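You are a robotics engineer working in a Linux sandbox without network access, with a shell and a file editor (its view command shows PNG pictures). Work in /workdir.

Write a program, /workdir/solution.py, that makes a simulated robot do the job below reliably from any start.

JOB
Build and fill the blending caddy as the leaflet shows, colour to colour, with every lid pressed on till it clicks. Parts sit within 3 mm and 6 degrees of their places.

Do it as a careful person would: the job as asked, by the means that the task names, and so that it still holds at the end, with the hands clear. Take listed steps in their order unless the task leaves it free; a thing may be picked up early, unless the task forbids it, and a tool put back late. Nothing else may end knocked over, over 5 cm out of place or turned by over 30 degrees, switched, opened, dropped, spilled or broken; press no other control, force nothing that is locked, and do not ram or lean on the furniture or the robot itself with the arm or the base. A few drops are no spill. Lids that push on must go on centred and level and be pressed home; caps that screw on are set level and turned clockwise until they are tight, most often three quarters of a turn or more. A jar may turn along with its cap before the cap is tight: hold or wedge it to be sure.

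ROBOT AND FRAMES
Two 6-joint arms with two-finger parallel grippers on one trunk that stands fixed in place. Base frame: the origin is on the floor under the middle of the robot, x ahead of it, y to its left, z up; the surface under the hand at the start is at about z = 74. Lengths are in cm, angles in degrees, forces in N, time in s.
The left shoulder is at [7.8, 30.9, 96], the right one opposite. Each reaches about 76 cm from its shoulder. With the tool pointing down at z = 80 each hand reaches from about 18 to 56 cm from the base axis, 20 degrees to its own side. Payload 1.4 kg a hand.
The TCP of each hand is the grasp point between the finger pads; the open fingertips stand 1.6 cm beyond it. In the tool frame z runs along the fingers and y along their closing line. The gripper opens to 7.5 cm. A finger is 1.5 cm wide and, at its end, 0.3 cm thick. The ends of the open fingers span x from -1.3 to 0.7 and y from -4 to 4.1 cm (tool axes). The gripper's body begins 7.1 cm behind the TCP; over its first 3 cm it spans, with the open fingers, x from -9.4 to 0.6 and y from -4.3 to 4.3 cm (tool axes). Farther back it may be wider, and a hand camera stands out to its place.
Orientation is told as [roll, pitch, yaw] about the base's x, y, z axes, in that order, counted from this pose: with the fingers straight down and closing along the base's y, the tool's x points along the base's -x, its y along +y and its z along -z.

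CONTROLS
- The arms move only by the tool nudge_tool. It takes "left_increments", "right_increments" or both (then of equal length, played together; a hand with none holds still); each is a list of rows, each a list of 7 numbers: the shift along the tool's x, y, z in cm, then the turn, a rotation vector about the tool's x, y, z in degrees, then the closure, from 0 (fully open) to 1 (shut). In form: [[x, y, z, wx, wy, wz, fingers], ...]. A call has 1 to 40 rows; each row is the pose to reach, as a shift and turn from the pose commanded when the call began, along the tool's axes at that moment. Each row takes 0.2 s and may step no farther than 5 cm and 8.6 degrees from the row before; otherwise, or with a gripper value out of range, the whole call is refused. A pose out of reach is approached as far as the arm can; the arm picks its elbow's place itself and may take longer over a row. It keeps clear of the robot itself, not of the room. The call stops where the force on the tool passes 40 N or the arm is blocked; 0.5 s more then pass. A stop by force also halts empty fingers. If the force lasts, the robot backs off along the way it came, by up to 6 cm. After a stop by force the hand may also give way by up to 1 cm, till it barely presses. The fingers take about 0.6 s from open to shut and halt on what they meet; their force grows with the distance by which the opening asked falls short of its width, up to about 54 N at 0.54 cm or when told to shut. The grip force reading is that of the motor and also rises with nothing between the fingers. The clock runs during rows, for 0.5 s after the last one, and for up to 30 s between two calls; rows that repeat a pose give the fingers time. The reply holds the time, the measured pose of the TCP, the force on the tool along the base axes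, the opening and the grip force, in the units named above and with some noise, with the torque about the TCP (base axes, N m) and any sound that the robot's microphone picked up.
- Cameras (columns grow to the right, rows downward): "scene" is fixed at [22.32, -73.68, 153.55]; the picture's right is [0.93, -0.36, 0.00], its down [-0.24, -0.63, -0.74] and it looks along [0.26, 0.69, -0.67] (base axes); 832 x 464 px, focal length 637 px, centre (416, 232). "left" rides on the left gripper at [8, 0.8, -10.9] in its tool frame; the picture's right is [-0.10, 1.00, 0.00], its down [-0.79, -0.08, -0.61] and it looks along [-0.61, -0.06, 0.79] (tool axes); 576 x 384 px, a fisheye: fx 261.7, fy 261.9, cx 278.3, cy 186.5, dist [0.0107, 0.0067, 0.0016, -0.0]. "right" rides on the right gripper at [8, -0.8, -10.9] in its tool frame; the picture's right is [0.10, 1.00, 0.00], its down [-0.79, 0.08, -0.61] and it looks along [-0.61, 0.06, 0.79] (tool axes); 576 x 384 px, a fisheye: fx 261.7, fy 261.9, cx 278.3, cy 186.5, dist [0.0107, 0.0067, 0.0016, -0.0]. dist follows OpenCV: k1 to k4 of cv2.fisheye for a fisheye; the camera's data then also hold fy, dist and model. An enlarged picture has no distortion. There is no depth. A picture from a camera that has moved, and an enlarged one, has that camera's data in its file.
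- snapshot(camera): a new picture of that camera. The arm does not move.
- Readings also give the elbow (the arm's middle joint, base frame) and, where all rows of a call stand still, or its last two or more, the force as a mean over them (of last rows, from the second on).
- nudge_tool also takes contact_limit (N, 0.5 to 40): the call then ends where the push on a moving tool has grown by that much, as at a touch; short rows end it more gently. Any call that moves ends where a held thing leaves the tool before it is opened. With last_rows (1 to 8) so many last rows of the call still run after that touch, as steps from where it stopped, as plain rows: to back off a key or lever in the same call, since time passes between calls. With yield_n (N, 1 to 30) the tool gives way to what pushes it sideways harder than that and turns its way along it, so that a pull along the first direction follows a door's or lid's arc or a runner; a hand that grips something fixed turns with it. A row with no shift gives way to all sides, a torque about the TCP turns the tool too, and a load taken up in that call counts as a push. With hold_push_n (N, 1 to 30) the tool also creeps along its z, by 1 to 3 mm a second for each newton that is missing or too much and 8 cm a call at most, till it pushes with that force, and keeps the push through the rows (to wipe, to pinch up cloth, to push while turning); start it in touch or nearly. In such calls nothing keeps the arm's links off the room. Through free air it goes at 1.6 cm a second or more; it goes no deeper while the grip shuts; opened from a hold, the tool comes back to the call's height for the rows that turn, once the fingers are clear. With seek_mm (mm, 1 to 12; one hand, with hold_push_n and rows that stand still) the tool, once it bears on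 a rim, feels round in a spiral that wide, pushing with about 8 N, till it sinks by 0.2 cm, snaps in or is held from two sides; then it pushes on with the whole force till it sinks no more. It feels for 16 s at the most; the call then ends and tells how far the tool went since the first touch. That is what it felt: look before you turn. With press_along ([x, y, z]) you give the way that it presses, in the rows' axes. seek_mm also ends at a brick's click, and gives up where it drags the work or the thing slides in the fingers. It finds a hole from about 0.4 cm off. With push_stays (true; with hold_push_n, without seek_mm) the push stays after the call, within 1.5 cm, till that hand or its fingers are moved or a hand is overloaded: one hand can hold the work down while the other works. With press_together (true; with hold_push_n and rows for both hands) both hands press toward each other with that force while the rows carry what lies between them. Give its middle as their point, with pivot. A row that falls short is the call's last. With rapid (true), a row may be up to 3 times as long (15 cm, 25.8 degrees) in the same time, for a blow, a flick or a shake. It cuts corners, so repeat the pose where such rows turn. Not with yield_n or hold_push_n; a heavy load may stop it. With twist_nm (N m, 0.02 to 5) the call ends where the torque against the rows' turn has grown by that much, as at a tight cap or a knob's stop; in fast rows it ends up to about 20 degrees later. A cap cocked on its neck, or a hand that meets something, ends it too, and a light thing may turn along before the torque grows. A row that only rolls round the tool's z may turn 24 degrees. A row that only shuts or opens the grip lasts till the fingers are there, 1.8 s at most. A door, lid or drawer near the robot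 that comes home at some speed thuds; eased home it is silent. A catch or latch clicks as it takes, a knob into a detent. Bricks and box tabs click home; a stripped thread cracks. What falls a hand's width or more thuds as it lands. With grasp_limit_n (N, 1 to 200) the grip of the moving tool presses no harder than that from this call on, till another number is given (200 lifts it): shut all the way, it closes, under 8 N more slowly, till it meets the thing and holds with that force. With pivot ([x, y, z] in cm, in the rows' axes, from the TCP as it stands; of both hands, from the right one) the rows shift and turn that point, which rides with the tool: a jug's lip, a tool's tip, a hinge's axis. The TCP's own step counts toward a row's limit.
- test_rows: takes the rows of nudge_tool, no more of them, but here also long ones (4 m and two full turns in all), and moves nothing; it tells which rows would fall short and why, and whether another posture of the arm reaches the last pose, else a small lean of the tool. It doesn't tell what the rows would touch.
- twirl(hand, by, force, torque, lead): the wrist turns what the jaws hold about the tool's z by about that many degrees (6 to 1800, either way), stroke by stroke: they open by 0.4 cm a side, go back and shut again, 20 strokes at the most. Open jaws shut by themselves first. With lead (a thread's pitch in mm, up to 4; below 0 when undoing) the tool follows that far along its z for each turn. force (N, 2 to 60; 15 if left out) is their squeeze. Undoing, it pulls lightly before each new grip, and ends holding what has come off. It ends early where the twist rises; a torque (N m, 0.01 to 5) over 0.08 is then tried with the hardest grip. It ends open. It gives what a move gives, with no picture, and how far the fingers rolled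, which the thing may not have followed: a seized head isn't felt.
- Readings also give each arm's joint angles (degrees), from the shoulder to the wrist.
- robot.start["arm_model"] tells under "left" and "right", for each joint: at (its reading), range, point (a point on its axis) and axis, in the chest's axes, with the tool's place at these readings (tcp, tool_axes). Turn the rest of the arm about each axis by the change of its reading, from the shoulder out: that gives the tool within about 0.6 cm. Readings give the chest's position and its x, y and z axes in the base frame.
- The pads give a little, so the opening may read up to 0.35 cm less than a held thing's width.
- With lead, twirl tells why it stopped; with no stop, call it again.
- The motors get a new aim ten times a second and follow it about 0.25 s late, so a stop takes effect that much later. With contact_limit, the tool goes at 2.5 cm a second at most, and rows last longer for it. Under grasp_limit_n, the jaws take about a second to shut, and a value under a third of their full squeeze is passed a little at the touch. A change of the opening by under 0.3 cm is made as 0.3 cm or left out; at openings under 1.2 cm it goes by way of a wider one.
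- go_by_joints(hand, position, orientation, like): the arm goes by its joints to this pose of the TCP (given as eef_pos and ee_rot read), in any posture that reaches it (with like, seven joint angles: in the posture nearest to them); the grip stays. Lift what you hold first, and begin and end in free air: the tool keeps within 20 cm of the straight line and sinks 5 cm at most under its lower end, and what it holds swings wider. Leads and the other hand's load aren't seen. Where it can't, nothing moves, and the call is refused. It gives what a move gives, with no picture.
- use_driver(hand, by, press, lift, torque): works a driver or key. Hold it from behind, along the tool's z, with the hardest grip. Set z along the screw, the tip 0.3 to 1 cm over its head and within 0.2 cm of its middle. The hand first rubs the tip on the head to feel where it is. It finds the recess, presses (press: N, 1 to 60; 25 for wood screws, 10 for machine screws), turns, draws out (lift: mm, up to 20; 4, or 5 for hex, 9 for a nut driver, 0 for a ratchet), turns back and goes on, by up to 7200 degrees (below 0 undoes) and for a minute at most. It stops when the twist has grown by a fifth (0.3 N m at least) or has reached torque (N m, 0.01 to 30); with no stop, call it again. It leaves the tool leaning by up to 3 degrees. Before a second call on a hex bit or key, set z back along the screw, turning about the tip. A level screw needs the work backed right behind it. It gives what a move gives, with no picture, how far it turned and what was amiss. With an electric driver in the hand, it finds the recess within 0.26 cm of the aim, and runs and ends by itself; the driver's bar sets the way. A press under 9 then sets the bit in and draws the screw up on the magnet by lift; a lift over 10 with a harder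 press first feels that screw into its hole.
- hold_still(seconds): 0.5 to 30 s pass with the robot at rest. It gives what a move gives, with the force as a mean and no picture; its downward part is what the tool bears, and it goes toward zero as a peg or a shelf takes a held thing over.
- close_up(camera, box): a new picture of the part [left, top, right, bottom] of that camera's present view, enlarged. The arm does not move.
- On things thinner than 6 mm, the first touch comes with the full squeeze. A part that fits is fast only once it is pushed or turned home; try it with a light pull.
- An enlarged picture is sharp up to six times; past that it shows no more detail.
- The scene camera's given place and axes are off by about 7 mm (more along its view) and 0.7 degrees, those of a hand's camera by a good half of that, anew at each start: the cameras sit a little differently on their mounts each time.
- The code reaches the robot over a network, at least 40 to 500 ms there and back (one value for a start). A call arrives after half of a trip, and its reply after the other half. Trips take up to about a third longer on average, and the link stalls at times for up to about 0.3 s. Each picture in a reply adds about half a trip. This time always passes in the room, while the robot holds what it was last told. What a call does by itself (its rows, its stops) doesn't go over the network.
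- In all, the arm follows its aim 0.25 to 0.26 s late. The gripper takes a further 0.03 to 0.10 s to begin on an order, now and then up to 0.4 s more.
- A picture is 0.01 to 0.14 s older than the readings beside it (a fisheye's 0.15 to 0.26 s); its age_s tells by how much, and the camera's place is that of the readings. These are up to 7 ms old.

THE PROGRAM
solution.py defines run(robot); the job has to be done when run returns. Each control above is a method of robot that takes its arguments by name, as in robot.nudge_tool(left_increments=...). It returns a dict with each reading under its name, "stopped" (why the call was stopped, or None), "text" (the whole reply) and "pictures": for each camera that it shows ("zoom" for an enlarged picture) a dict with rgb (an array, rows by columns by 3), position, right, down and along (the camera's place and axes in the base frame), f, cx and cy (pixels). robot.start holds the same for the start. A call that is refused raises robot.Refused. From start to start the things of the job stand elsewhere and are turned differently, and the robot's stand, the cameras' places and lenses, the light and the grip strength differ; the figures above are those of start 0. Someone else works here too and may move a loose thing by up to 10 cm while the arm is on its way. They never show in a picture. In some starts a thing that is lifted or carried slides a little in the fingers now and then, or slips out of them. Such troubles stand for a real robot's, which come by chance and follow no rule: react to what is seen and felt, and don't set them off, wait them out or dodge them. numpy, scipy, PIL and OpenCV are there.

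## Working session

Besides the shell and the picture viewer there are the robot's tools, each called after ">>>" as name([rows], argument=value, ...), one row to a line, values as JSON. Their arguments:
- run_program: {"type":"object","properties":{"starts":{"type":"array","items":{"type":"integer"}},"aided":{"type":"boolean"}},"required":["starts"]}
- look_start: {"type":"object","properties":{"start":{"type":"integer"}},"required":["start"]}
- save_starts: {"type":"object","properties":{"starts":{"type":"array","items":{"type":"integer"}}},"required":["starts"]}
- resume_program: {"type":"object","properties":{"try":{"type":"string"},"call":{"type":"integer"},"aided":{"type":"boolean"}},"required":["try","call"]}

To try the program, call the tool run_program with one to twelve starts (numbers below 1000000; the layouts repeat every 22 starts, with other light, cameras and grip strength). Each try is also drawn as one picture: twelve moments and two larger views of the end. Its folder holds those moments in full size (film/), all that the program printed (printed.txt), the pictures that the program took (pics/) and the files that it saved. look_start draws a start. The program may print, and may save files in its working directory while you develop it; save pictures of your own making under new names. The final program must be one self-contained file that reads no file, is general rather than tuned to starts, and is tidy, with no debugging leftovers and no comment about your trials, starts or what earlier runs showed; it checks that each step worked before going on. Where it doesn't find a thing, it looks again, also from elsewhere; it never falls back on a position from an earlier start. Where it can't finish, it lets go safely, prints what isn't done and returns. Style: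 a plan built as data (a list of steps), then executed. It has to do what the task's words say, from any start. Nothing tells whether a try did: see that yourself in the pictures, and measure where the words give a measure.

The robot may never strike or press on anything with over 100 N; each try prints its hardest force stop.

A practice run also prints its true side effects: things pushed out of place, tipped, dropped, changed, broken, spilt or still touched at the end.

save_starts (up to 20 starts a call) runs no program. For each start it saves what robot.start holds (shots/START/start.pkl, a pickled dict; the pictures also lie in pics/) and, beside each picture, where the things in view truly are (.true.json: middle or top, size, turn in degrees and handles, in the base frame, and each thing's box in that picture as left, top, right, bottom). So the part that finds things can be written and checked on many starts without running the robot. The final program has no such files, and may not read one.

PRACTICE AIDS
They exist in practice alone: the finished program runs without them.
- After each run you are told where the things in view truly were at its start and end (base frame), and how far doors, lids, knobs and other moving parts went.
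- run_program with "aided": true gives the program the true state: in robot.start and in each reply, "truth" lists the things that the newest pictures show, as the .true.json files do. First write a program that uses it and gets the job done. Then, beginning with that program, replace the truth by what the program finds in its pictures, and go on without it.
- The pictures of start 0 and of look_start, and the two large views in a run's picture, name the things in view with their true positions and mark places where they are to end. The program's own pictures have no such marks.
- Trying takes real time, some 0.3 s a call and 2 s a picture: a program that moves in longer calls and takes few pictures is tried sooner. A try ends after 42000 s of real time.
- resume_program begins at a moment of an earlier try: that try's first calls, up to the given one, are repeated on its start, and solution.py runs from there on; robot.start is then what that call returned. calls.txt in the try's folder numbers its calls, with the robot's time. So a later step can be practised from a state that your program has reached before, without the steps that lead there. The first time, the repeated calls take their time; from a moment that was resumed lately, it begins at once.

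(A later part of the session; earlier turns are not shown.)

>>> run_program(starts=[1,2,3,5,6,9,12,13], aided=true)

```text
start 1: the program ran to its end; ended at 1955 s after 873 calls; force stops 0; side effects: none; picture: runs/024_start1/film.png
truly, at the start (base frame, cm): caddy base middle [50.0, 13.2, 75.0], turned -160.0 degrees; pink ink cube middle [46.7, 37.0, 75.9], turned 12.0 degrees; pink mini blender middle [57.5, -19.5, 80.0], turned -99.0 degrees; orange ink cube middle [50.0, 43.6, 75.9], turned -133.0 degrees; orange mini blender middle [59.7, -5.9, 80.0], turned -99.0 degrees; yellow ink cube middle [60.9, 42.1, 75.9], turned -110.0 degrees; yellow mini blender middle [56.7, -24.1, 80.0], turned -99.0 degrees; teal ink cube middle [41.8, 30.7, 75.9], turned -14.0 degrees; teal mini blender middle [59.0, -10.4, 80.0], turned -99.0 degrees; purple ink cube middle [39.7, 39.6, 75.9], turned -75.0 degrees; purple mini blender middle [58.2, -15.0, 80.0], turned -99.0 degrees; wooden upright middle [50.3, -7.6, 79.3], turned -99.0 degrees; wooden upright middle [48.4, -19.4, 79.3], turned -99.0 degrees; tool rail middle [41.2, -12.1, 76.2], turned -99.0 degrees; pink lid middle [56.7, 31.0, 75.4], turned -97.0 degrees; orange lid middle [58.7, 47.8, 75.4], turned 96.0 degrees
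truly, at the end (base frame, cm): caddy base middle [38.8, 9.6, 75.0], turned -179.0 degrees; pink ink cube middle [47.2, 12.6, 76.4], turned 2.0 degrees; pink mini blender middle [57.5, -19.4, 80.0], turned -100.0 degrees; orange ink cube middle [43.0, 12.5, 76.4], turned -179.0 degrees; orange mini blender middle [59.8, -5.8, 80.0], turned -100.0 degrees; yellow ink cube middle [38.7, 12.4, 76.4], turned -89.0 degrees; yellow mini blender middle [56.7, -23.9, 80.0], turned -100.0 degrees; teal ink cube middle [34.5, 12.3, 76.4], turned 2.0 degrees; teal mini blender middle [59.0, -10.3, 80.0], turned -100.0 degrees; purple ink cube middle [30.4, 12.2, 76.4], turned -89.0 degrees; purple mini blender middle [58.2, -14.9, 80.0], turned -100.0 degrees; wooden upright middle [27.7, 6.0, 79.1], turned 1.0 degrees; wooden upright middle [50.1, 6.5, 79.1], turned -179.0 degrees; tool rail middle [39.3, 9.6, 78.1], turned -179.0 degrees; pink lid middle [47.2, 12.6, 77.4], turned -87.0 degrees; orange lid middle [43.0, 12.5, 77.4], turned 91.0 degrees
Not done STEP lay the rail on the uprights
Not done: lay the rail on the uprights; hang the pink blender in the rail; hang the orange blender in the rail; hang the yellow blender in the rail; hang the teal blender in the rail; hang the purple blender in the rail; look the caddy over

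start 2: the program ran to its end; ended at 1577 s after 830 calls; force stops 0; side effects: none; picture: runs/024_start2/film.png
truly, at the start (base frame, cm): caddy base middle [51.7, 4.9, 75.0], turned -158.0 degrees; pink ink cube middle [34.9, 21.9, 75.5], turned -57.0 degrees; pink mini blender middle [57.5, -27.4, 80.0], turned -96.0 degrees; orange ink cube middle [50.6, 44.6, 75.9], turned -141.0 degrees; orange mini blender middle [59.0, -13.7, 80.0], turned -96.0 degrees; yellow ink cube middle [55.9, 34.1, 75.9], turned -177.0 degrees; yellow mini blender middle [57.0, -32.0, 80.0], turned -96.0 degrees; teal ink cube middle [43.1, 47.0, 75.9], turned -129.0 degrees; teal mini blender middle [58.5, -18.2, 80.0], turned -96.0 degrees; purple ink cube middle [45.0, 36.5, 75.9], turned 147.0 degrees; purple mini blender middle [58.0, -22.8, 80.0], turned -96.0 degrees; wooden upright middle [49.7, -15.9, 79.3], turned -96.0 degrees; wooden upright middle [48.4, -27.8, 79.3], turned -96.0 degrees; tool rail middle [40.8, -20.9, 76.2], turned -96.0 degrees; pink lid middle [56.0, 26.3, 75.4], turned -95.0 degrees; orange lid middle [43.5, 25.4, 75.4], turned -58.0 degrees
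truly, at the end (base frame, cm): caddy base middle [39.3, 0.8, 75.0], turned -178.0 degrees; pink ink cube middle [47.5, 4.0, 76.4], turned 3.0 degrees; pink mini blender middle [57.5, -27.4, 80.0], turned -96.0 degrees; orange ink cube middle [43.3, 3.9, 76.4], turned -177.0 degrees; orange mini blender middle [59.0, -13.7, 80.0], turned -96.0 degrees; yellow ink cube middle [39.1, 3.6, 76.4], turned -178.0 degrees; yellow mini blender middle [57.0, -32.0, 80.0], turned -96.0 degrees; teal ink cube middle [34.9, 3.4, 76.4], turned 92.0 degrees; teal mini blender middle [58.5, -18.2, 80.0], turned -96.0 degrees; purple ink cube middle [30.7, 3.3, 76.4], turned -177.0 degrees; purple mini blender middle [58.0, -22.8, 80.0], turned -96.0 degrees; wooden upright middle [50.6, -2.0, 79.1], turned -178.0 degrees; wooden upright middle [33.0, -7.9, 75.6], turned -88.0 degrees; tool rail middle [40.8, -20.9, 76.2], turned -96.0 degrees; pink lid middle [47.5, 4.0, 77.4], turned -87.0 degrees; orange lid middle [43.3, 3.9, 77.4], turned -87.0 degrees
Not done STEP stand the second upright in its slot
Not done: stand the second upright in its slot; lay the rail on the uprights; hang the pink blender in the rail; hang the orange blender in the rail; hang the yellow blender in the rail; hang the teal blender in the rail; hang the purple blender in the rail; look the caddy over

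start 3: the program ran to its end; ended at 2133 s after 1239 calls; force stops 0; side effects: none; picture: runs/024_start3/film.png
truly, at the start (base frame, cm): caddy base middle [50.3, 6.2, 75.0], turned 158.0 degrees; pink ink cube middle [43.2, 32.1, 75.9], turned -63.0 degrees; pink mini blender middle [55.0, -29.9, 80.0], turned -103.0 degrees; orange ink cube middle [41.0, 40.7, 75.9], turned -110.0 degrees; orange mini blender middle [58.1, -16.5, 80.0], turned -103.0 degrees; yellow ink cube middle [51.4, 47.1, 75.9], turned -3.0 degrees; yellow mini blender middle [53.9, -34.4, 80.0], turned -103.0 degrees; teal ink cube middle [50.6, 29.3, 75.9], turned 155.0 degrees; teal mini blender middle [57.0, -21.0, 80.0], turned -103.0 degrees; purple ink cube middle [54.8, 39.1, 75.9], turned -21.0 degrees; purple mini blender middle [56.0, -25.5, 80.0], turned -103.0 degrees; wooden upright middle [48.6, -17.6, 79.3], turned -103.0 degrees; wooden upright middle [45.9, -29.3, 79.3], turned -103.0 degrees; tool rail middle [39.1, -21.6, 76.2], turned -103.0 degrees; pink lid middle [35.8, 31.7, 75.4], turned 151.0 degrees; orange lid middle [50.3, 23.5, 75.4], turned 79.0 degrees
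truly, at the end (base frame, cm): caddy base middle [40.9, 6.3, 75.0], turned 142.0 degrees; pink ink cube middle [49.3, 3.4, 76.4], turned -128.0 degrees; pink mini blender middle [45.7, -1.4, 81.8], turned -63.0 degrees; orange ink cube middle [46.1, 6.0, 76.4], turned -128.0 degrees; orange mini blender middle [42.4, 1.2, 81.8], turned -110.0 degrees; yellow ink cube middle [42.8, 8.6, 76.4], turned -38.0 degrees; yellow mini blender middle [39.0, 3.7, 81.8], turned -69.0 degrees; teal mini blender middle [35.7, 6.4, 81.8], turned -56.0 degrees; purple ink cube middle [36.2, 13.8, 76.4], turned -38.0 degrees; purple mini blender middle [32.3, 9.1, 81.8], turned -57.0 degrees; wooden upright middle [47.7, -3.2, 79.1], turned -38.0 degrees; wooden upright middle [30.1, 10.6, 79.1], turned -38.0 degrees; tool rail middle [38.9, 3.8, 82.8], turned 142.0 degrees; pink lid middle [49.3, 3.4, 77.4], turned 52.0 degrees; orange lid middle [46.1, 6.0, 77.4], turned 52.0 degrees; yellow lid middle [42.8, 8.6, 77.4], turned 52.0 degrees
Done: the caddy is built and filled.

start 5: the program ran to its end; ended at 711 s after 380 calls; force stops 0; side effects: none; picture: runs/024_start5/film.png
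truly, at the start (base frame, cm): caddy base middle [39.7, 11.2, 75.0], turned -86.0 degrees; pink ink cube middle [31.9, 32.1, 75.9], turned -50.0 degrees; pink mini blender middle [45.8, -28.2, 80.0], turned -105.0 degrees; orange ink cube middle [26.3, 43.6, 75.9], turned 69.0 degrees; orange mini blender middle [49.4, -14.9, 80.0], turned -105.0 degrees; yellow ink cube middle [39.6, 35.1, 75.9], turned 71.0 degrees; yellow mini blender middle [44.6, -32.7, 80.0], turned -105.0 degrees; teal ink cube middle [36.6, 51.5, 75.9], turned 101.0 degrees; teal mini blender middle [48.2, -19.3, 80.0], turned -105.0 degrees; purple ink cube middle [35.6, 40.8, 75.9], turned 63.0 degrees; purple mini blender middle [47.0, -23.8, 80.0], turned -105.0 degrees; wooden upright middle [39.9, -15.6, 79.3], turned -105.0 degrees; wooden upright middle [36.8, -27.2, 79.3], turned -105.0 degrees; tool rail middle [30.3, -19.2, 76.2], turned -105.0 degrees; pink lid middle [50.3, 31.6, 75.4], turned -147.0 degrees; orange lid middle [42.5, 27.9, 75.4], turned 84.0 degrees
truly, at the end (base frame, cm): caddy base middle [29.8, 8.2, 75.0], turned -84.0 degrees; pink ink cube middle [26.1, 16.2, 76.4], turned -84.0 degrees; pink mini blender middle [45.8, -28.2, 80.0], turned -105.0 degrees; orange ink cube middle [26.5, 12.1, 76.4], turned 6.0 degrees; orange mini blender middle [49.4, -14.9, 80.0], turned -105.0 degrees; yellow ink cube middle [26.9, 7.9, 76.4], turned 6.0 degrees; yellow mini blender middle [44.6, -32.7, 80.0], turned -105.0 degrees; teal ink cube middle [27.3, 3.7, 76.4], turned 6.0 degrees; teal mini blender middle [48.2, -19.3, 80.0], turned -105.0 degrees; purple ink cube middle [27.8, -0.5, 76.4], turned -84.0 degrees; purple mini blender middle [47.0, -23.8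, 80.0], turned -105.0 degrees; wooden upright middle [39.9, -15.6, 79.3], turned -105.0 degrees; wooden upright middle [36.8, -27.2, 79.3], turned -105.0 degrees; tool rail middle [30.3, -19.2, 76.2], turned -105.0 degrees; pink lid middle [26.1, 16.2, 77.4], turned 96.0 degrees; orange lid middle [26.5, 12.1, 77.4], turned 5.0 degrees
Not done STEP press the yellow lid on
Not done: press the yellow lid on; press the teal lid on; press the purple lid on; stand the first upright in its slot; stand the second upright in its slot; lay the rail on the uprights; hang the pink blender in the rail; hang the orange blender in the rail; hang the yellow blender in the rail; hang the teal blender in the rail; hang the purple blender in the rail; look the caddy over

start 6: the program ran to its end; ended at 591 s after 208 calls; force stops 0; side effects: none; picture: runs/024_start6/film.png
truly, at the start (base frame, cm): caddy base middle [48.7, 11.6, 75.0], turned -90.0 degrees; pink ink cube middle [43.0, 37.3, 75.9], turned -86.0 degrees; pink mini blender middle [51.5, -20.9, 80.0], turned -90.0 degrees; orange ink cube middle [30.1, 49.5, 75.7], turned 121.0 degrees; orange mini blender middle [51.5, -7.1, 80.0], turned -90.0 degrees; yellow ink cube middle [42.0, 31.7, 75.9], turned -83.0 degrees; yellow mini blender middle [51.5, -25.5, 80.0], turned -90.0 degrees; teal ink cube middle [55.9, 35.6, 75.7], turned 45.0 degrees; teal mini blender middle [51.5, -11.7, 80.0], turned -90.0 degrees; purple ink cube middle [40.4, 44.7, 75.9], turned -110.0 degrees; purple mini blender middle [51.5, -16.3, 80.0], turned -90.0 degrees; wooden upright middle [42.5, -10.3, 79.3], turned -90.0 degrees; wooden upright middle [42.5, -22.3, 79.3], turned -90.0 degrees; tool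 rail middle [34.2, -16.3, 76.2], turned -90.0 degrees; pink lid middle [53.8, 28.9, 75.4], turned 137.0 degrees; orange lid middle [31.5, 27.4, 75.1], turned 166.0 degrees
truly, at the end (base frame, cm): caddy base middle [29.6, 10.5, 75.0], turned -84.0 degrees; pink ink cube middle [25.8, 18.7, 76.4], turned -174.0 degrees; pink mini blender middle [51.5, -20.9, 80.0], turned -90.0 degrees; orange ink cube middle [21.9, 32.6, 75.6], turned -161.0 degrees; orange mini blender middle [51.5, -7.1, 80.0], turned -90.0 degrees; yellow ink cube middle [42.0, 31.7, 75.9], turned -83.0 degrees; yellow mini blender middle [51.5, -25.5, 80.0], turned -90.0 degrees; teal ink cube middle [55.9, 35.6, 75.7], turned 45.0 degrees; teal mini blender middle [51.5, -11.7, 80.0], turned -90.0 degrees; purple ink cube middle [40.4, 44.7, 75.9], turned -110.0 degrees; purple mini blender middle [51.5, -16.3, 80.0], turned -90.0 degrees; wooden upright middle [42.5, -10.3, 79.3], turned -90.0 degrees; wooden upright middle [42.5, -22.3, 79.3], turned -90.0 degrees; tool rail middle [34.2, -16.3, 76.2], turned -90.0 degrees; pink lid middle [53.8, 28.9, 75.4], turned 137.0 degrees; orange lid middle [31.5, 27.4, 75.1], turned 166.0 degrees
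Not done STEP set the orange ink cube in its pocket
Not done: set the orange ink cube in its pocket; set the yellow ink cube in its pocket; set the teal ink cube in its pocket; set the purple ink cube in its pocket; press the pink lid on; press the orange lid on; press the yellow lid on; press the teal lid on; press the purple lid on; stand the first upright in its slot; stand the second upright in its slot; lay the rail on the uprights; hang the pink blender in the rail; hang the orange blender in the rail; hang the yellow blender in the rail; hang the teal blender in the rail; hang the purple blender in the rail; look the caddy over

start 9: the program ran to its end; ended at 1707 s after 955 calls; force stops 0; side effects: none; picture: runs/024_start9/film.png
truly, at the start (base frame, cm): caddy base middle [50.9, -1.8, 75.0], turned -165.0 degrees; pink ink cube middle [45.4, 17.3, 75.9], turned 2.0 degrees; pink mini blender middle [54.9, -44.1, 80.0], turned -109.0 degrees; orange ink cube middle [43.8, 33.2, 75.9], turned -23.0 degrees; orange mini blender middle [59.3, -31.0, 80.0], turned -109.0 degrees; yellow ink cube middle [60.2, 23.0, 75.5], turned -93.0 degrees; yellow mini blender middle [53.4, -48.4, 80.0], turned -109.0 degrees; teal ink cube middle [38.6, 16.0, 75.9], turned -95.0 degrees; teal mini blender middle [57.9, -35.3, 80.0], turned -109.0 degrees; purple ink cube middle [54.3, 26.4, 75.9], turned 82.0 degrees; purple mini blender middle [56.4, -39.7, 80.0], turned -109.0 degrees; wooden upright middle [49.8, -31.1, 79.3], turned -109.0 degrees; wooden upright middle [45.9, -42.5, 79.3], turned -109.0 degrees; tool rail middle [40.0, -34.1, 76.2], turned -109.0 degrees; pink lid middle [53.7, 12.9, 75.4], turned 172.0 degrees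; orange lid middle [59.7, 29.9, 75.2], turned -91.0 degrees
truly, at the end (base frame, cm): caddy base middle [38.9, -0.7, 75.0], turned -178.0 degrees; pink ink cube middle [47.2, 2.5, 76.4], turned 2.0 degrees; pink mini blender middle [47.6, -3.5, 81.8], turned -78.0 degrees; orange ink cube middle [43.0, 2.3, 76.4], turned -178.0 degrees; orange mini blender middle [43.4, -3.7, 81.8], turned -72.0 degrees; yellow ink cube middle [38.7, 2.2, 76.4], turned -88.0 degrees; yellow mini blender middle [39.1, -3.9, 81.8], turned -31.0 degrees; teal ink cube middle [34.5, 2.0, 76.4], turned -88.0 degrees; teal mini blender middle [34.9, -4.0, 81.8], turned -62.0 degrees; purple ink cube middle [30.3, 1.9, 76.4], turned 92.0 degrees; purple mini blender middle [30.6, -4.1, 81.8], turned -84.0 degrees; wooden upright middle [50.2, -3.5, 79.1], turned 2.0 degrees; wooden upright middle [27.8, -4.4, 79.1], turned 2.0 degrees; tool rail middle [39.1, -3.9, 82.8], turned -178.0 degrees; pink lid middle [47.2, 2.5, 77.4], turned -178.0 degrees; orange lid middle [43.0, 2.3, 77.4], turned -88.0 degrees
Done: the caddy is built and filled.

start 12: the program ran to its end; ended at 1935 s after 914 calls; force stops 0; side effects: none; picture: runs/024_start12/film.png
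truly, at the start (base frame, cm): caddy base middle [45.7, -6.8, 75.0], turned 174.0 degrees; pink ink cube middle [44.6, 35.5, 75.9], turned -75.0 degrees; pink mini blender middle [51.1, -41.0, 80.0], turned -104.0 degrees; orange ink cube middle [32.5, 29.5, 75.9], turned 146.0 degrees; orange mini blender middle [54.5, -27.6, 80.0], turned -104.0 degrees; yellow ink cube middle [55.9, 28.9, 75.9], turned 0.0 degrees; yellow mini blender middle [50.0, -45.4, 80.0], turned -104.0 degrees; teal ink cube middle [31.7, 12.0, 75.6], turned -42.0 degrees; teal mini blender middle [53.4, -32.1, 80.0], turned -104.0 degrees; purple ink cube middle [39.6, 28.5, 75.9], turned -70.0 degrees; purple mini blender middle [52.2, -36.5, 80.0], turned -104.0 degrees; wooden upright middle [45.0, -28.5, 79.3], turned -104.0 degrees; wooden upright middle [42.0, -40.1, 79.3], turned -104.0 degrees; tool rail middle [35.5, -32.3, 76.2], turned -104.0 degrees; pink lid middle [53.2, 13.7, 75.4], turned -65.0 degrees; orange lid middle [44.9, 15.8, 75.4], turned -85.0 degrees
truly, at the end (base frame, cm): caddy base middle [36.9, -4.0, 75.0], turned -173.0 degrees; pink ink cube middle [44.9, -0.1, 76.4], turned -83.0 degrees; pink mini blender middle [45.7, -6.1, 81.8], turned -59.0 degrees; orange ink cube middle [40.7, -0.6, 76.4], turned 97.0 degrees; orange mini blender middle [41.5, -6.6, 81.8], turned -72.0 degrees; yellow ink cube middle [36.5, -1.1, 76.4], turned 7.0 degrees; yellow mini blender middle [37.2, -7.2, 81.8], turned -68.0 degrees; teal ink cube middle [32.3, -1.6, 76.4], turned -83.0 degrees; teal mini blender middle [33.1, -7.8, 81.8], turned -35.0 degrees; purple ink cube middle [28.2, -2.1, 76.4], turned -173.0 degrees; purple mini blender middle [29.0, -8.3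, 81.8], turned -66.0 degrees; wooden upright middle [48.4, -5.8, 79.1], turned 7.0 degrees; wooden upright middle [26.2, -8.6, 79.1], turned 7.0 degrees; tool rail middle [37.3, -7.2, 82.8], turned -173.0 degrees; pink lid middle [44.9, -0.1, 77.4], turned -83.0 degrees; orange lid middle [40.7, -0.6, 77.4], turned -173.0 degrees
Done: the caddy is built and filled.

start 13: the program ran to its end; ended at 2029 s after 930 calls; force stops 0; side effects: none; picture: runs/024_start13/film.png
truly, at the start (base frame, cm): caddy base middle [37.4, 7.6, 75.0], turned 6.0 degrees; pink ink cube middle [37.4, 35.2, 75.9], turned 105.0 degrees; pink mini blender middle [47.3, -22.3, 80.0], turned -95.0 degrees; orange ink cube middle [23.9, 47.1, 75.6], turned 143.0 degrees; orange mini blender middle [48.5, -8.6, 80.0], turned -95.0 degrees; yellow ink cube middle [31.8, 50.4, 75.9], turned -111.0 degrees; yellow mini blender middle [46.9, -26.9, 80.0], turned -95.0 degrees; teal ink cube middle [25.9, 29.1, 75.9], turned 21.0 degrees; teal mini blender middle [48.1, -13.2, 80.0], turned -95.0 degrees; purple ink cube middle [37.3, 47.5, 75.9], turned 174.0 degrees; purple mini blender middle [47.7, -17.7, 80.0], turned -95.0 degrees; wooden upright middle [39.3, -10.9, 79.3], turned -95.0 degrees; wooden upright middle [38.2, -22.9, 79.3], turned -95.0 degrees; tool rail middle [30.5, -16.2, 76.2], turned -95.0 degrees; pink lid middle [46.3, 42.0, 75.4], turned -119.0 degrees; orange lid middle [40.0, 52.5, 75.3], turned -16.0 degrees
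truly, at the end (base frame, cm): caddy base middle [36.3, 5.4, 75.0], turned -9.0 degrees; pink ink cube middle [27.5, 3.8, 76.4], turned 81.0 degrees; pink mini blender middle [28.5, 10.0, 81.8], turned -120.0 degrees; orange ink cube middle [31.6, 3.1, 76.4], turned 81.0 degrees; orange mini blender middle [32.8, 9.5, 81.8], turned -62.0 degrees; yellow ink cube middle [35.8, 2.5, 76.4], turned 171.0 degrees; yellow mini blender middle [36.9, 8.8, 81.8], turned -29.0 degrees; teal ink cube middle [39.9, 1.8, 76.4], turned -9.0 degrees; teal mini blender middle [41.1, 8.1, 81.8], turned -60.0 degrees; purple ink cube middle [44.1, 1.1, 76.4], turned 171.0 degrees; purple mini blender middle [45.2, 7.4, 81.8], turned -83.0 degrees; wooden upright middle [25.8, 10.5, 79.1], turned -9.0 degrees; wooden upright middle [47.9, 6.8, 79.1], turned -9.0 degrees; tool rail middle [36.9, 8.7, 82.8], turned 171.0 degrees; pink lid middle [27.5, 3.8, 77.4], turned 171.0 degrees; orange lid middle [31.6, 3.1, 77.4], turned -99.0 degrees
Done: the caddy is built and filled.
```

```bash
cd /workdir; ls; wc -l src/*.py; python dev/drops.py 024 2>&1 | tail -80
```

```text
bak
dev
pics
runs
shots
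solution.py
src
start0
   28 src/00_head.py
  134 src/10_geometry.py
  140 src/20_shapes.py
  247 src/30_vision.py
   46 src/40_chain.py
   47 src/45_hand.py
  132 src/50_arm.py
  158 src/55_parts.py
  284 src/60_scene.py
  249 src/70_planner.py
  241 src/75_hands.py
  269 src/80_builder.py
   43 src/90_plan.py
 2018 total
024_start1 END t=1955 real=2365 cpu=405
         126 yellow lid OK  !skIP
         156 teal lid OK  !sk!skIP
         244 rail BAD !s(0.00 t0/T90)k!sk!sk!sk!sk!sk!sk!sk!sk!sk!s!
024_start2 END t=1577 real=1926 cpu=219
         69 purple cube OK  !s(0.80 t6/T0)kI
         99 plid OK  !
         129 orange lid OK  !skLkLkLkLkIP
         189 yellow lid OK  !skIP
         283 second upright BAD !I!L!sk!k!k!k!k!k!k!k!k!
    real 292 second upright BAD s(0.69 t79/T90)(0.89 t88/T90)k!k!k!k!k!k!k!k!k!
024_start3 END t=2133 real=2668 cpu=290
         52 yellow cube OK  !s(0.92 t4/T0)kI
         146 orange lid OK  !s(0.98 t29/T29)k!kIP
         185 yellow lid OK  !sk!k!kLkLkLkLkL!kIP
         276 teal lid OK  !skIP
         330 first upright OK  !I!LkI
         409 orange blender OK  !s(0.85 t1/T0)kI
024_start5 END t=711 real=888 cpu=82
         9 pcube OK  !
024_start6 END t=590 real=737 cpu=138
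         9 pcube OK  !
         47 orange cube BAD !s(0.94 t94/T90)k!sk!sk!sk!sk!sk!sk!sk!sk!
024_start9 END t=1707 real=2250 cpu=191
         24 orange cube OK  !s(0.98 t90/T90)kLkI
         205 first upright OK  !s(0.97 t93/T0)kLkLkI
         263 rail OK  !s(0.99 t1/T0)kI!kI
024_start12 END t=1935 real=2421 cpu=215
    real 40 yellow cube OK  skLkI
         75 teal cube OK  !s(0.80 t14/T0)kI
         136 orange lid OK  !s(1.00 t5/T0)kIP
         244 second upright OK  !s(0.95 t1/T0)kI
024_start13 END t=2029 real=2542 cpu=228
         26 orange cube OK  !s(0.84 t1/T0)kI
         67 teal cube OK  !s(0.97 t4/T0)kI
         127 orange lid OK  !s(1.00 t9/T0)kIP
         250 rail OK  !s(0.99 t6/T7)kI
         279 pblender OK  !
```

```bash
cd /workdir; cat src/90_plan.py; cat src/80_builder.py
```

```text
# ---------------------------------------------------------------- the plan

@dataclass(frozen=True)
class Step:
    words: str
    action: object
    arguments: tuple = ()
    tries: int = 12


PLAN = [
    Step("find the parts", Builder.survey, tries=3),
    Step("draw the base within reach", Builder.draw_base, tries=2),
    *[Step(f"set the {colour} ink cube in its pocket", Builder.fit_in, (f"{colour} cube",)) for colour in COLOURS],
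    *[Step(f"press the {colour} lid on", Builder.fit_in, (f"{colour} lid",)) for colour in COLOURS],
    *[Step(f"stand the {nth} upright in its slot", Builder.fit_in, (f"{nth} upright",)) for nth in ("first", "second")],
    Step("lay the rail on the uprights", Builder.fit_in, ("rail",)),
    *[Step(f"hang the {colour} blender in the rail", Builder.fit_in, (f"{colour} blender",)) for colour in COLOURS],
    Step("look the caddy over", Builder.check_caddy, tries=4),
]
LAST_STEP = Step("take the hands clear", Builder.stand_clear, tries=4)


def perform(builder, step):
    """Tries a step until it has worked; says whether it has."""
    for setbacks in range(step.tries):
        builder.setbacks = setbacks
        try:
            step.action(builder, *step.arguments)
            return True
        except (Trouble, builder.robot.Refused, ValueError) as trouble:
            print(f"Trying to {step.words}: {trouble}.")
            builder.back_off()
    return False


def run(robot):
    builder, left = Builder(robot), list(PLAN)
    while left and perform(builder, left[0]):
        left.pop(0)
    if not perform(builder, LAST_STEP):
        left.append(LAST_STEP)
    print("Not done: " + "; ".join(step.words for step in left) if left else "Done: the caddy is built and filled.")
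# ---------------------------------------------------------------- doing the job

class Builder(Hands):
    """The steps of the job. Each can be begun again after a setback."""

    def draw_base(self):
        """Slides the base to where the arms reach all of it with ease, as far as that can be done."""
        for _ in range(4):
            self.search_base()
            way = way_for_base(self.scene, [arm.root for arm in self.arms], self.heading)
            if not way:
                return
            try:
                self.drag(way)
            except Trouble as trouble:
                print(f"Sliding the base: {trouble}.")
                self.base.last = self.base.middle
                self.back_off()

    def drag(self, way):
        """Pinches the base in two of its pockets, takes some of its weight and slides it along."""
        planner, options = self.planner(), []
        for arm, x, yaw, pitch in itertools.product(self.arms, (-PITCH, 0, PITCH), (1, -1), range(-30, 31, 10)):
            G = pinch(np.array((x, POCKET_ROW, -0.5)), yaw * math.pi / 2, rad(pitch), 0.5)
            strains = [planner.strain(arm, raised(T @ G, 1), 7.0, 2) for T in [self.base.T] + way[1::2]]
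            count = int(np.isfinite(np.cumsum(strains)).sum())
            if count > 1:
                options.append((np.mean(strains[:count]) + abs(x) - 5 * count, arm, G, 2 * count - 2))
        if not options:
            raise Trouble("no hand reaches the base")
        _, arm, G, count = min(options, key=lambda option: option[0])
        arm.open_to(7.0)
        self.travel(arm, arm.joints(raised(self.base.T @ G, 3)))
        self.see_whole_caddy(arm)
        self.close_in(arm, self.base.T @ G, 0.9 * Z)
        hold = inv(levelled(self.base.T, BASE_TOP)) @ arm.T
        try:
            arm.grip(2 * PITCH - 3.43, 54)
            start = arm.T
            for T in [levelled(self.base.T, BASE_TOP)] * 2 + way[:count] + way[count - 1:count]:
                height = min(arm.T[2, 3] + 0.03 * (arm.force[2] + 4.5), start[2, 3] + 0.3)
                arm.glide(raised(T @ hold, height - start[2, 3]), 0.5, 1)
            arm.glide(arm.T, lead=0)
        finally:
            self.base.put(levelled(arm.T @ inv(hold), BASE_TOP))
            arm.open_to(6.2)
        arm.glide(raised(arm.T, 3.5), lead=0)
        self.see_whole_caddy(arm)

    @staticmethod
    def close_in(arm, T, away):
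        """Brings open fingers round a thing from this far away."""
        arm.glide(shift(away) @ T)
        arm.settle(shift(away) @ T, Z, 0.12)
        arm.glide(T, 0.5, contact_limit=12)
        arm.settle(T, Z, 0.07, 2)

    def fit_in(self, name):
        """Brings a part to its seat from wherever it is, and makes sure of it there."""
        part = self.scene.parts[name]
        self.search_base()
        if part.carrier in self.arms and self.setbacks % (6 if part.kind is BLENDER else 2) == 0:
            self.lay_down(part)
        for _ in range(5):
            if part.local is None:
                self.search(part)
            direct = part.carrier is not None or self.pick(part).direct
            if part.carrier is self.base:
                self.review(part)
            elif direct and self.setting(part).cost < math.inf:
                self.insert(part)
            else:
                self.lay_down(part)
            if part.carrier is self.base and part.kind is LID and not part.fast:
                self.press(part)
            if part.fast:
                return
        raise Trouble(f"the {name} is not in its place")

    def pick(self, part):
        """Takes up a loose part; gives the grip."""
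        for _ in range(4):
            grip, before = self.planner([part]).best_grip(self.arms, part), part.T
            if grip is None:
                part.lose()
                raise Trouble(f"there is no way to take the {part.name} to its place")
            arm, T = grip.arm, part.T @ grip.G
            arm.open_to(grip.opening)
            depth = depth_of(T, part) if grip.out is Z else 3.5
            self.travel(arm, arm.joints(shift(grip.out * (depth + 1.5)) @ T))
            view = arm.look(part.surroundings(4))
            if not self.see_loose(view, part):
                part.lose()
                raise Trouble(f"the {part.name} is not where it was")
            self.see_neighbours(view, part)
            clear = room(self.scene.things([part]), hand_shape(round(grip.opening, 1)), part.T @ grip.G)
            if apart(before, part.T) < 1.5 and clear > 0.1:
                break
        self.close_in(arm, part.T @ grip.G, grip.out * (depth + 0.5))
        try:
            arm.grip(grip.width, part.kind.squeeze)
        except Trouble:
            arm.open_to(grip.opening)
            raise
        part.local, part.carrier = inv(grip.G), arm
        arm.glide(shift(grip.out * (part.kind.entry + 1.2 if grip.out is Z else 6)) @ arm.T, 0.6)
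        if not self.see_held(arm.look(part.surroundings(0.5)), part):
            raise Trouble(f"the {part.name} is not seen in the hand")
        return grip

    def setting(self, part):
        return Planner(self.scene, care=0.4).setting(part.carrier, part, inv(part.local), part.carrier.gap)

    def line_up(self, part, seat):
        """Measures the held part and its place in one picture."""
        around = apply(self.base.T @ seat, corners((8, 8, 0), Z * part.kind.entry))
        view = part.carrier.look(np.vstack([apply(part.T, part.shape.points), around]))
        if not self.see_held(view, part):
            raise Trouble(f"the {part.name} is not seen in the hand")
        self.see_caddy(view, False, awaited=part)
        if self.setting(part).cost == math.inf:
            raise Trouble(f"the {part.name} cannot be set in as it is held")

    def insert(self, part):
        """Lines a held part up with its seat and lowers it; where it meets a rim, lifts it and lines it up anew."""
        arm, entry, seat = part.carrier, part.kind.entry, self.setting(part).T

        def above(height, aside=(0, 0, 0)):
            return raised(self.base.T @ shift(aside) @ seat, height) @ inv(part.local)

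        self.travel(arm, arm.joints(above(entry + 1.8)))
        self.see_whole_caddy(arm)
        self.line_up(part, seat)
        arm.glide(above(entry + 0.45))
        arm.settle(above(entry + 0.45), part.local[:3, 3], 0.1)
        self.line_up(part, seat)
        arm.heard = ""
        for peck in range(8):
            aside = rot(Z * 2.4 * peck) @ X * 0.08 * (peck > 2)
            arm.glide(above(entry + 0.2, aside), lead=1 if peck == 0 else 0)
            arm.settle(above(entry + 0.2, aside), part.local[:3, 3], 0.04, 5)
            if self.lower(arm, above(0, aside), entry, 4.5 + 0.5 * peck) < 0.55 * entry:
                break
            arm.glide(above(entry + 0.3), lead=0)
            self.line_up(part, seat)
        else:
            raise Trouble(f"the {part.name} does not go in")
        self.check_hold(arm)
        self.let_go(part, self.base.T @ seat, self.base)
        part.fast = part.kind is LID and "snap" in arm.heard
        self.inspect(arm, part)

    @staticmethod
    def lower(arm, T, entry, force):
        """Lowers the tool towards T until something bears it; gives the height above T at which that is."""
        rest, before = arm.force[2], math.inf
        for _ in range(24):
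            height, push = between(T, arm.T)[2], arm.force[2] - rest
            if push > force and (before - height < 0.1 or push > 2 * force) or height < -0.8:
                break
            step = 0.2 if height > entry - 0.4 else np.clip(0.5 * height, 0.2, 0.8)
            arm.glide(raised(T, height - step), 0.4, 3)
            before = height
        return height

    @staticmethod
    def let_go(part, T, carrier=None):
        arm = part.carrier
        arm.glide(arm.T, lead=0.3)
        part.put(T, carrier)
        arm.open_to(arm.gap + 0.7)
        arm.glide(raised(arm.T, max(3, depth_of(arm.T, part) + 1.5)), lead=0)

    def lay_down(self, part):
        """Lays a held part on a clear spot, from where it can be taken anew."""
        arm = part.carrier
        T = self.planner(care=0.4).staging(arm, part, inv(part.local), arm.gap).T
        if T is None:
            raise Trouble(f"there is no room to lay the {part.name} down")
        self.travel(arm, arm.joints(raised(T @ inv(part.local), 2.5)))
        self.see_held(arm.look(part.surroundings(0.5)), part)
        arm.glide(raised(T @ inv(part.local), 1.4))
        arm.settle(raised(T @ inv(part.local), 1.4), part.local[:3, 3], 0.15)
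        self.lower(arm, T @ inv(part.local), 0, 3.5)
        self.let_go(part, T)
        part.regrips += 1

    def inspect(self, arm, part):
        """Checks that a part sits in its place; one that does not counts as loose again."""
        view = arm.look(part.surroundings(3.5))
        found, miss = self.see_seated(view, part)
        if not found.good():
            part.lose()
            raise Trouble(f"the {part.name} is not seen in its place")
        if norm(miss[:2]) > 0.28 or miss[2] > 0.32 + 0.1 * (part.kind is LID) or norm(miss[3:]) > rad(5):
            part.fast = False
            part.put(found.T)
            raise Trouble(f"the {part.name} sits awry")
        T = nearest_turn(part.kind, self.base.T @ self.scene.seat_of(part), found.T)
        if part.kind is not LID:
            sigma = spread(0.15 if part.kind is BLENDER else 0.04, 0.015, 0.1, 0.3 if part.kind is RAIL else 1)
            T = fit(view, part.shape, T, sigma, self.scene.blockers([part]), glare=0.2).T
        part.local = levelled(inv(self.base.T) @ T, part.seat[2, 3])
        part.fast |= part.kind is not LID

    def review(self, part):
        """Goes back to a part on the caddy to inspect it."""
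        arms = [arm for arm in self.arms if not self.load(arm)]
        for arm, q in itertools.islice(self.planner().vantages(arms, part.middle), 1):
            self.travel(arm, q)
            self.see_whole_caddy(arm, [part])
            self.inspect(arm, part)

    def press(self, part):
        """Presses on the middle of a lid with the shut fingers until it clicks."""
        planner, options = self.planner([part]), []
        for arm, yaw, pitch in itertools.product(self.arms, range(0, 360, 30), range(-30, 31, 10)):
            G = pinch(Z * 1.1, rad(yaw), rad(pitch), 0)
            q = arm.joints(part.T @ G)
            effort = np.abs(arm.torques(q, Z * 25)[3:]).max() ** 2 + 0.5 * norm(q - arm.q)
            options.append((planner.strain(arm, raised(part.T @ G, 0.7), 0.0, 2) + effort, arm, G))
        cost, arm, G = min(options, key=lambda option: option[0])
        if cost == math.inf:
            raise Trouble(f"no hand reaches the {part.name}")
        arm.open_to(0)
        self.travel(arm, arm.joints(raised(part.T @ G, 2.5)))
        self.see_whole_caddy(arm, [part])
        self.inspect(arm, part)
        arm.glide(raised(part.T @ G, 0.6))
        arm.settle(raised(part.T @ G, 0.6), 1.6 * Z, 0.08)
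        rest, arm.heard = arm.force[2], ""
        self.lower(arm, part.T @ G, 0, 3)
        for _ in range(8):
            if "snap" in arm.heard or arm.force[2] - rest > 30:
                break
            arm.play([arm.aim + arm.torques(arm.q, -Z * 5) / STIFFNESS * t for t in (0.5, 1, 1, 1)])
        part.fast = "snap" in arm.heard
        arm.glide(raised(arm.T, 2.5), lead=0)
        if not part.fast:
            raise Trouble(f"the {part.name} has not clicked")

    def check_caddy(self):
        """Looks the finished caddy over, and sees again to any part that does not show in its place."""
        doubtful = {part for part in self.scene.parts.values() if not part.fast}
        if not doubtful:
            self.search_base()
            doubtful = set(self.scene.parts.values())
            for x in (-PITCH, PITCH):
                for view in self.overlook(apply(self.base.T, X * x), 14, 1):
                    self.see_caddy(view, True)
                    doubtful -= {part for part in doubtful if self.shows_seated(view, part)}
        for part in self.scene.parts.values():
            if part in doubtful:
                self.fit_in(part.name)

    def shows_seated(self, view, part):
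        """Whether what is to be seen of a part lies where it should."""
        found = fit(view, part.shape, part.T, spread(0.08, 0.08, 1, 1), self.scene.blockers([part]))
        return found.good(0.6, 10) or part.kind is CUBE

    def stand_clear(self):
        """Lays down whatever is still held and takes the hands away."""
        for arm in self.arms:
            if self.load(arm):
                self.lay_down(self.load(arm))
        for arm in self.arms:
            self.park(arm)
```

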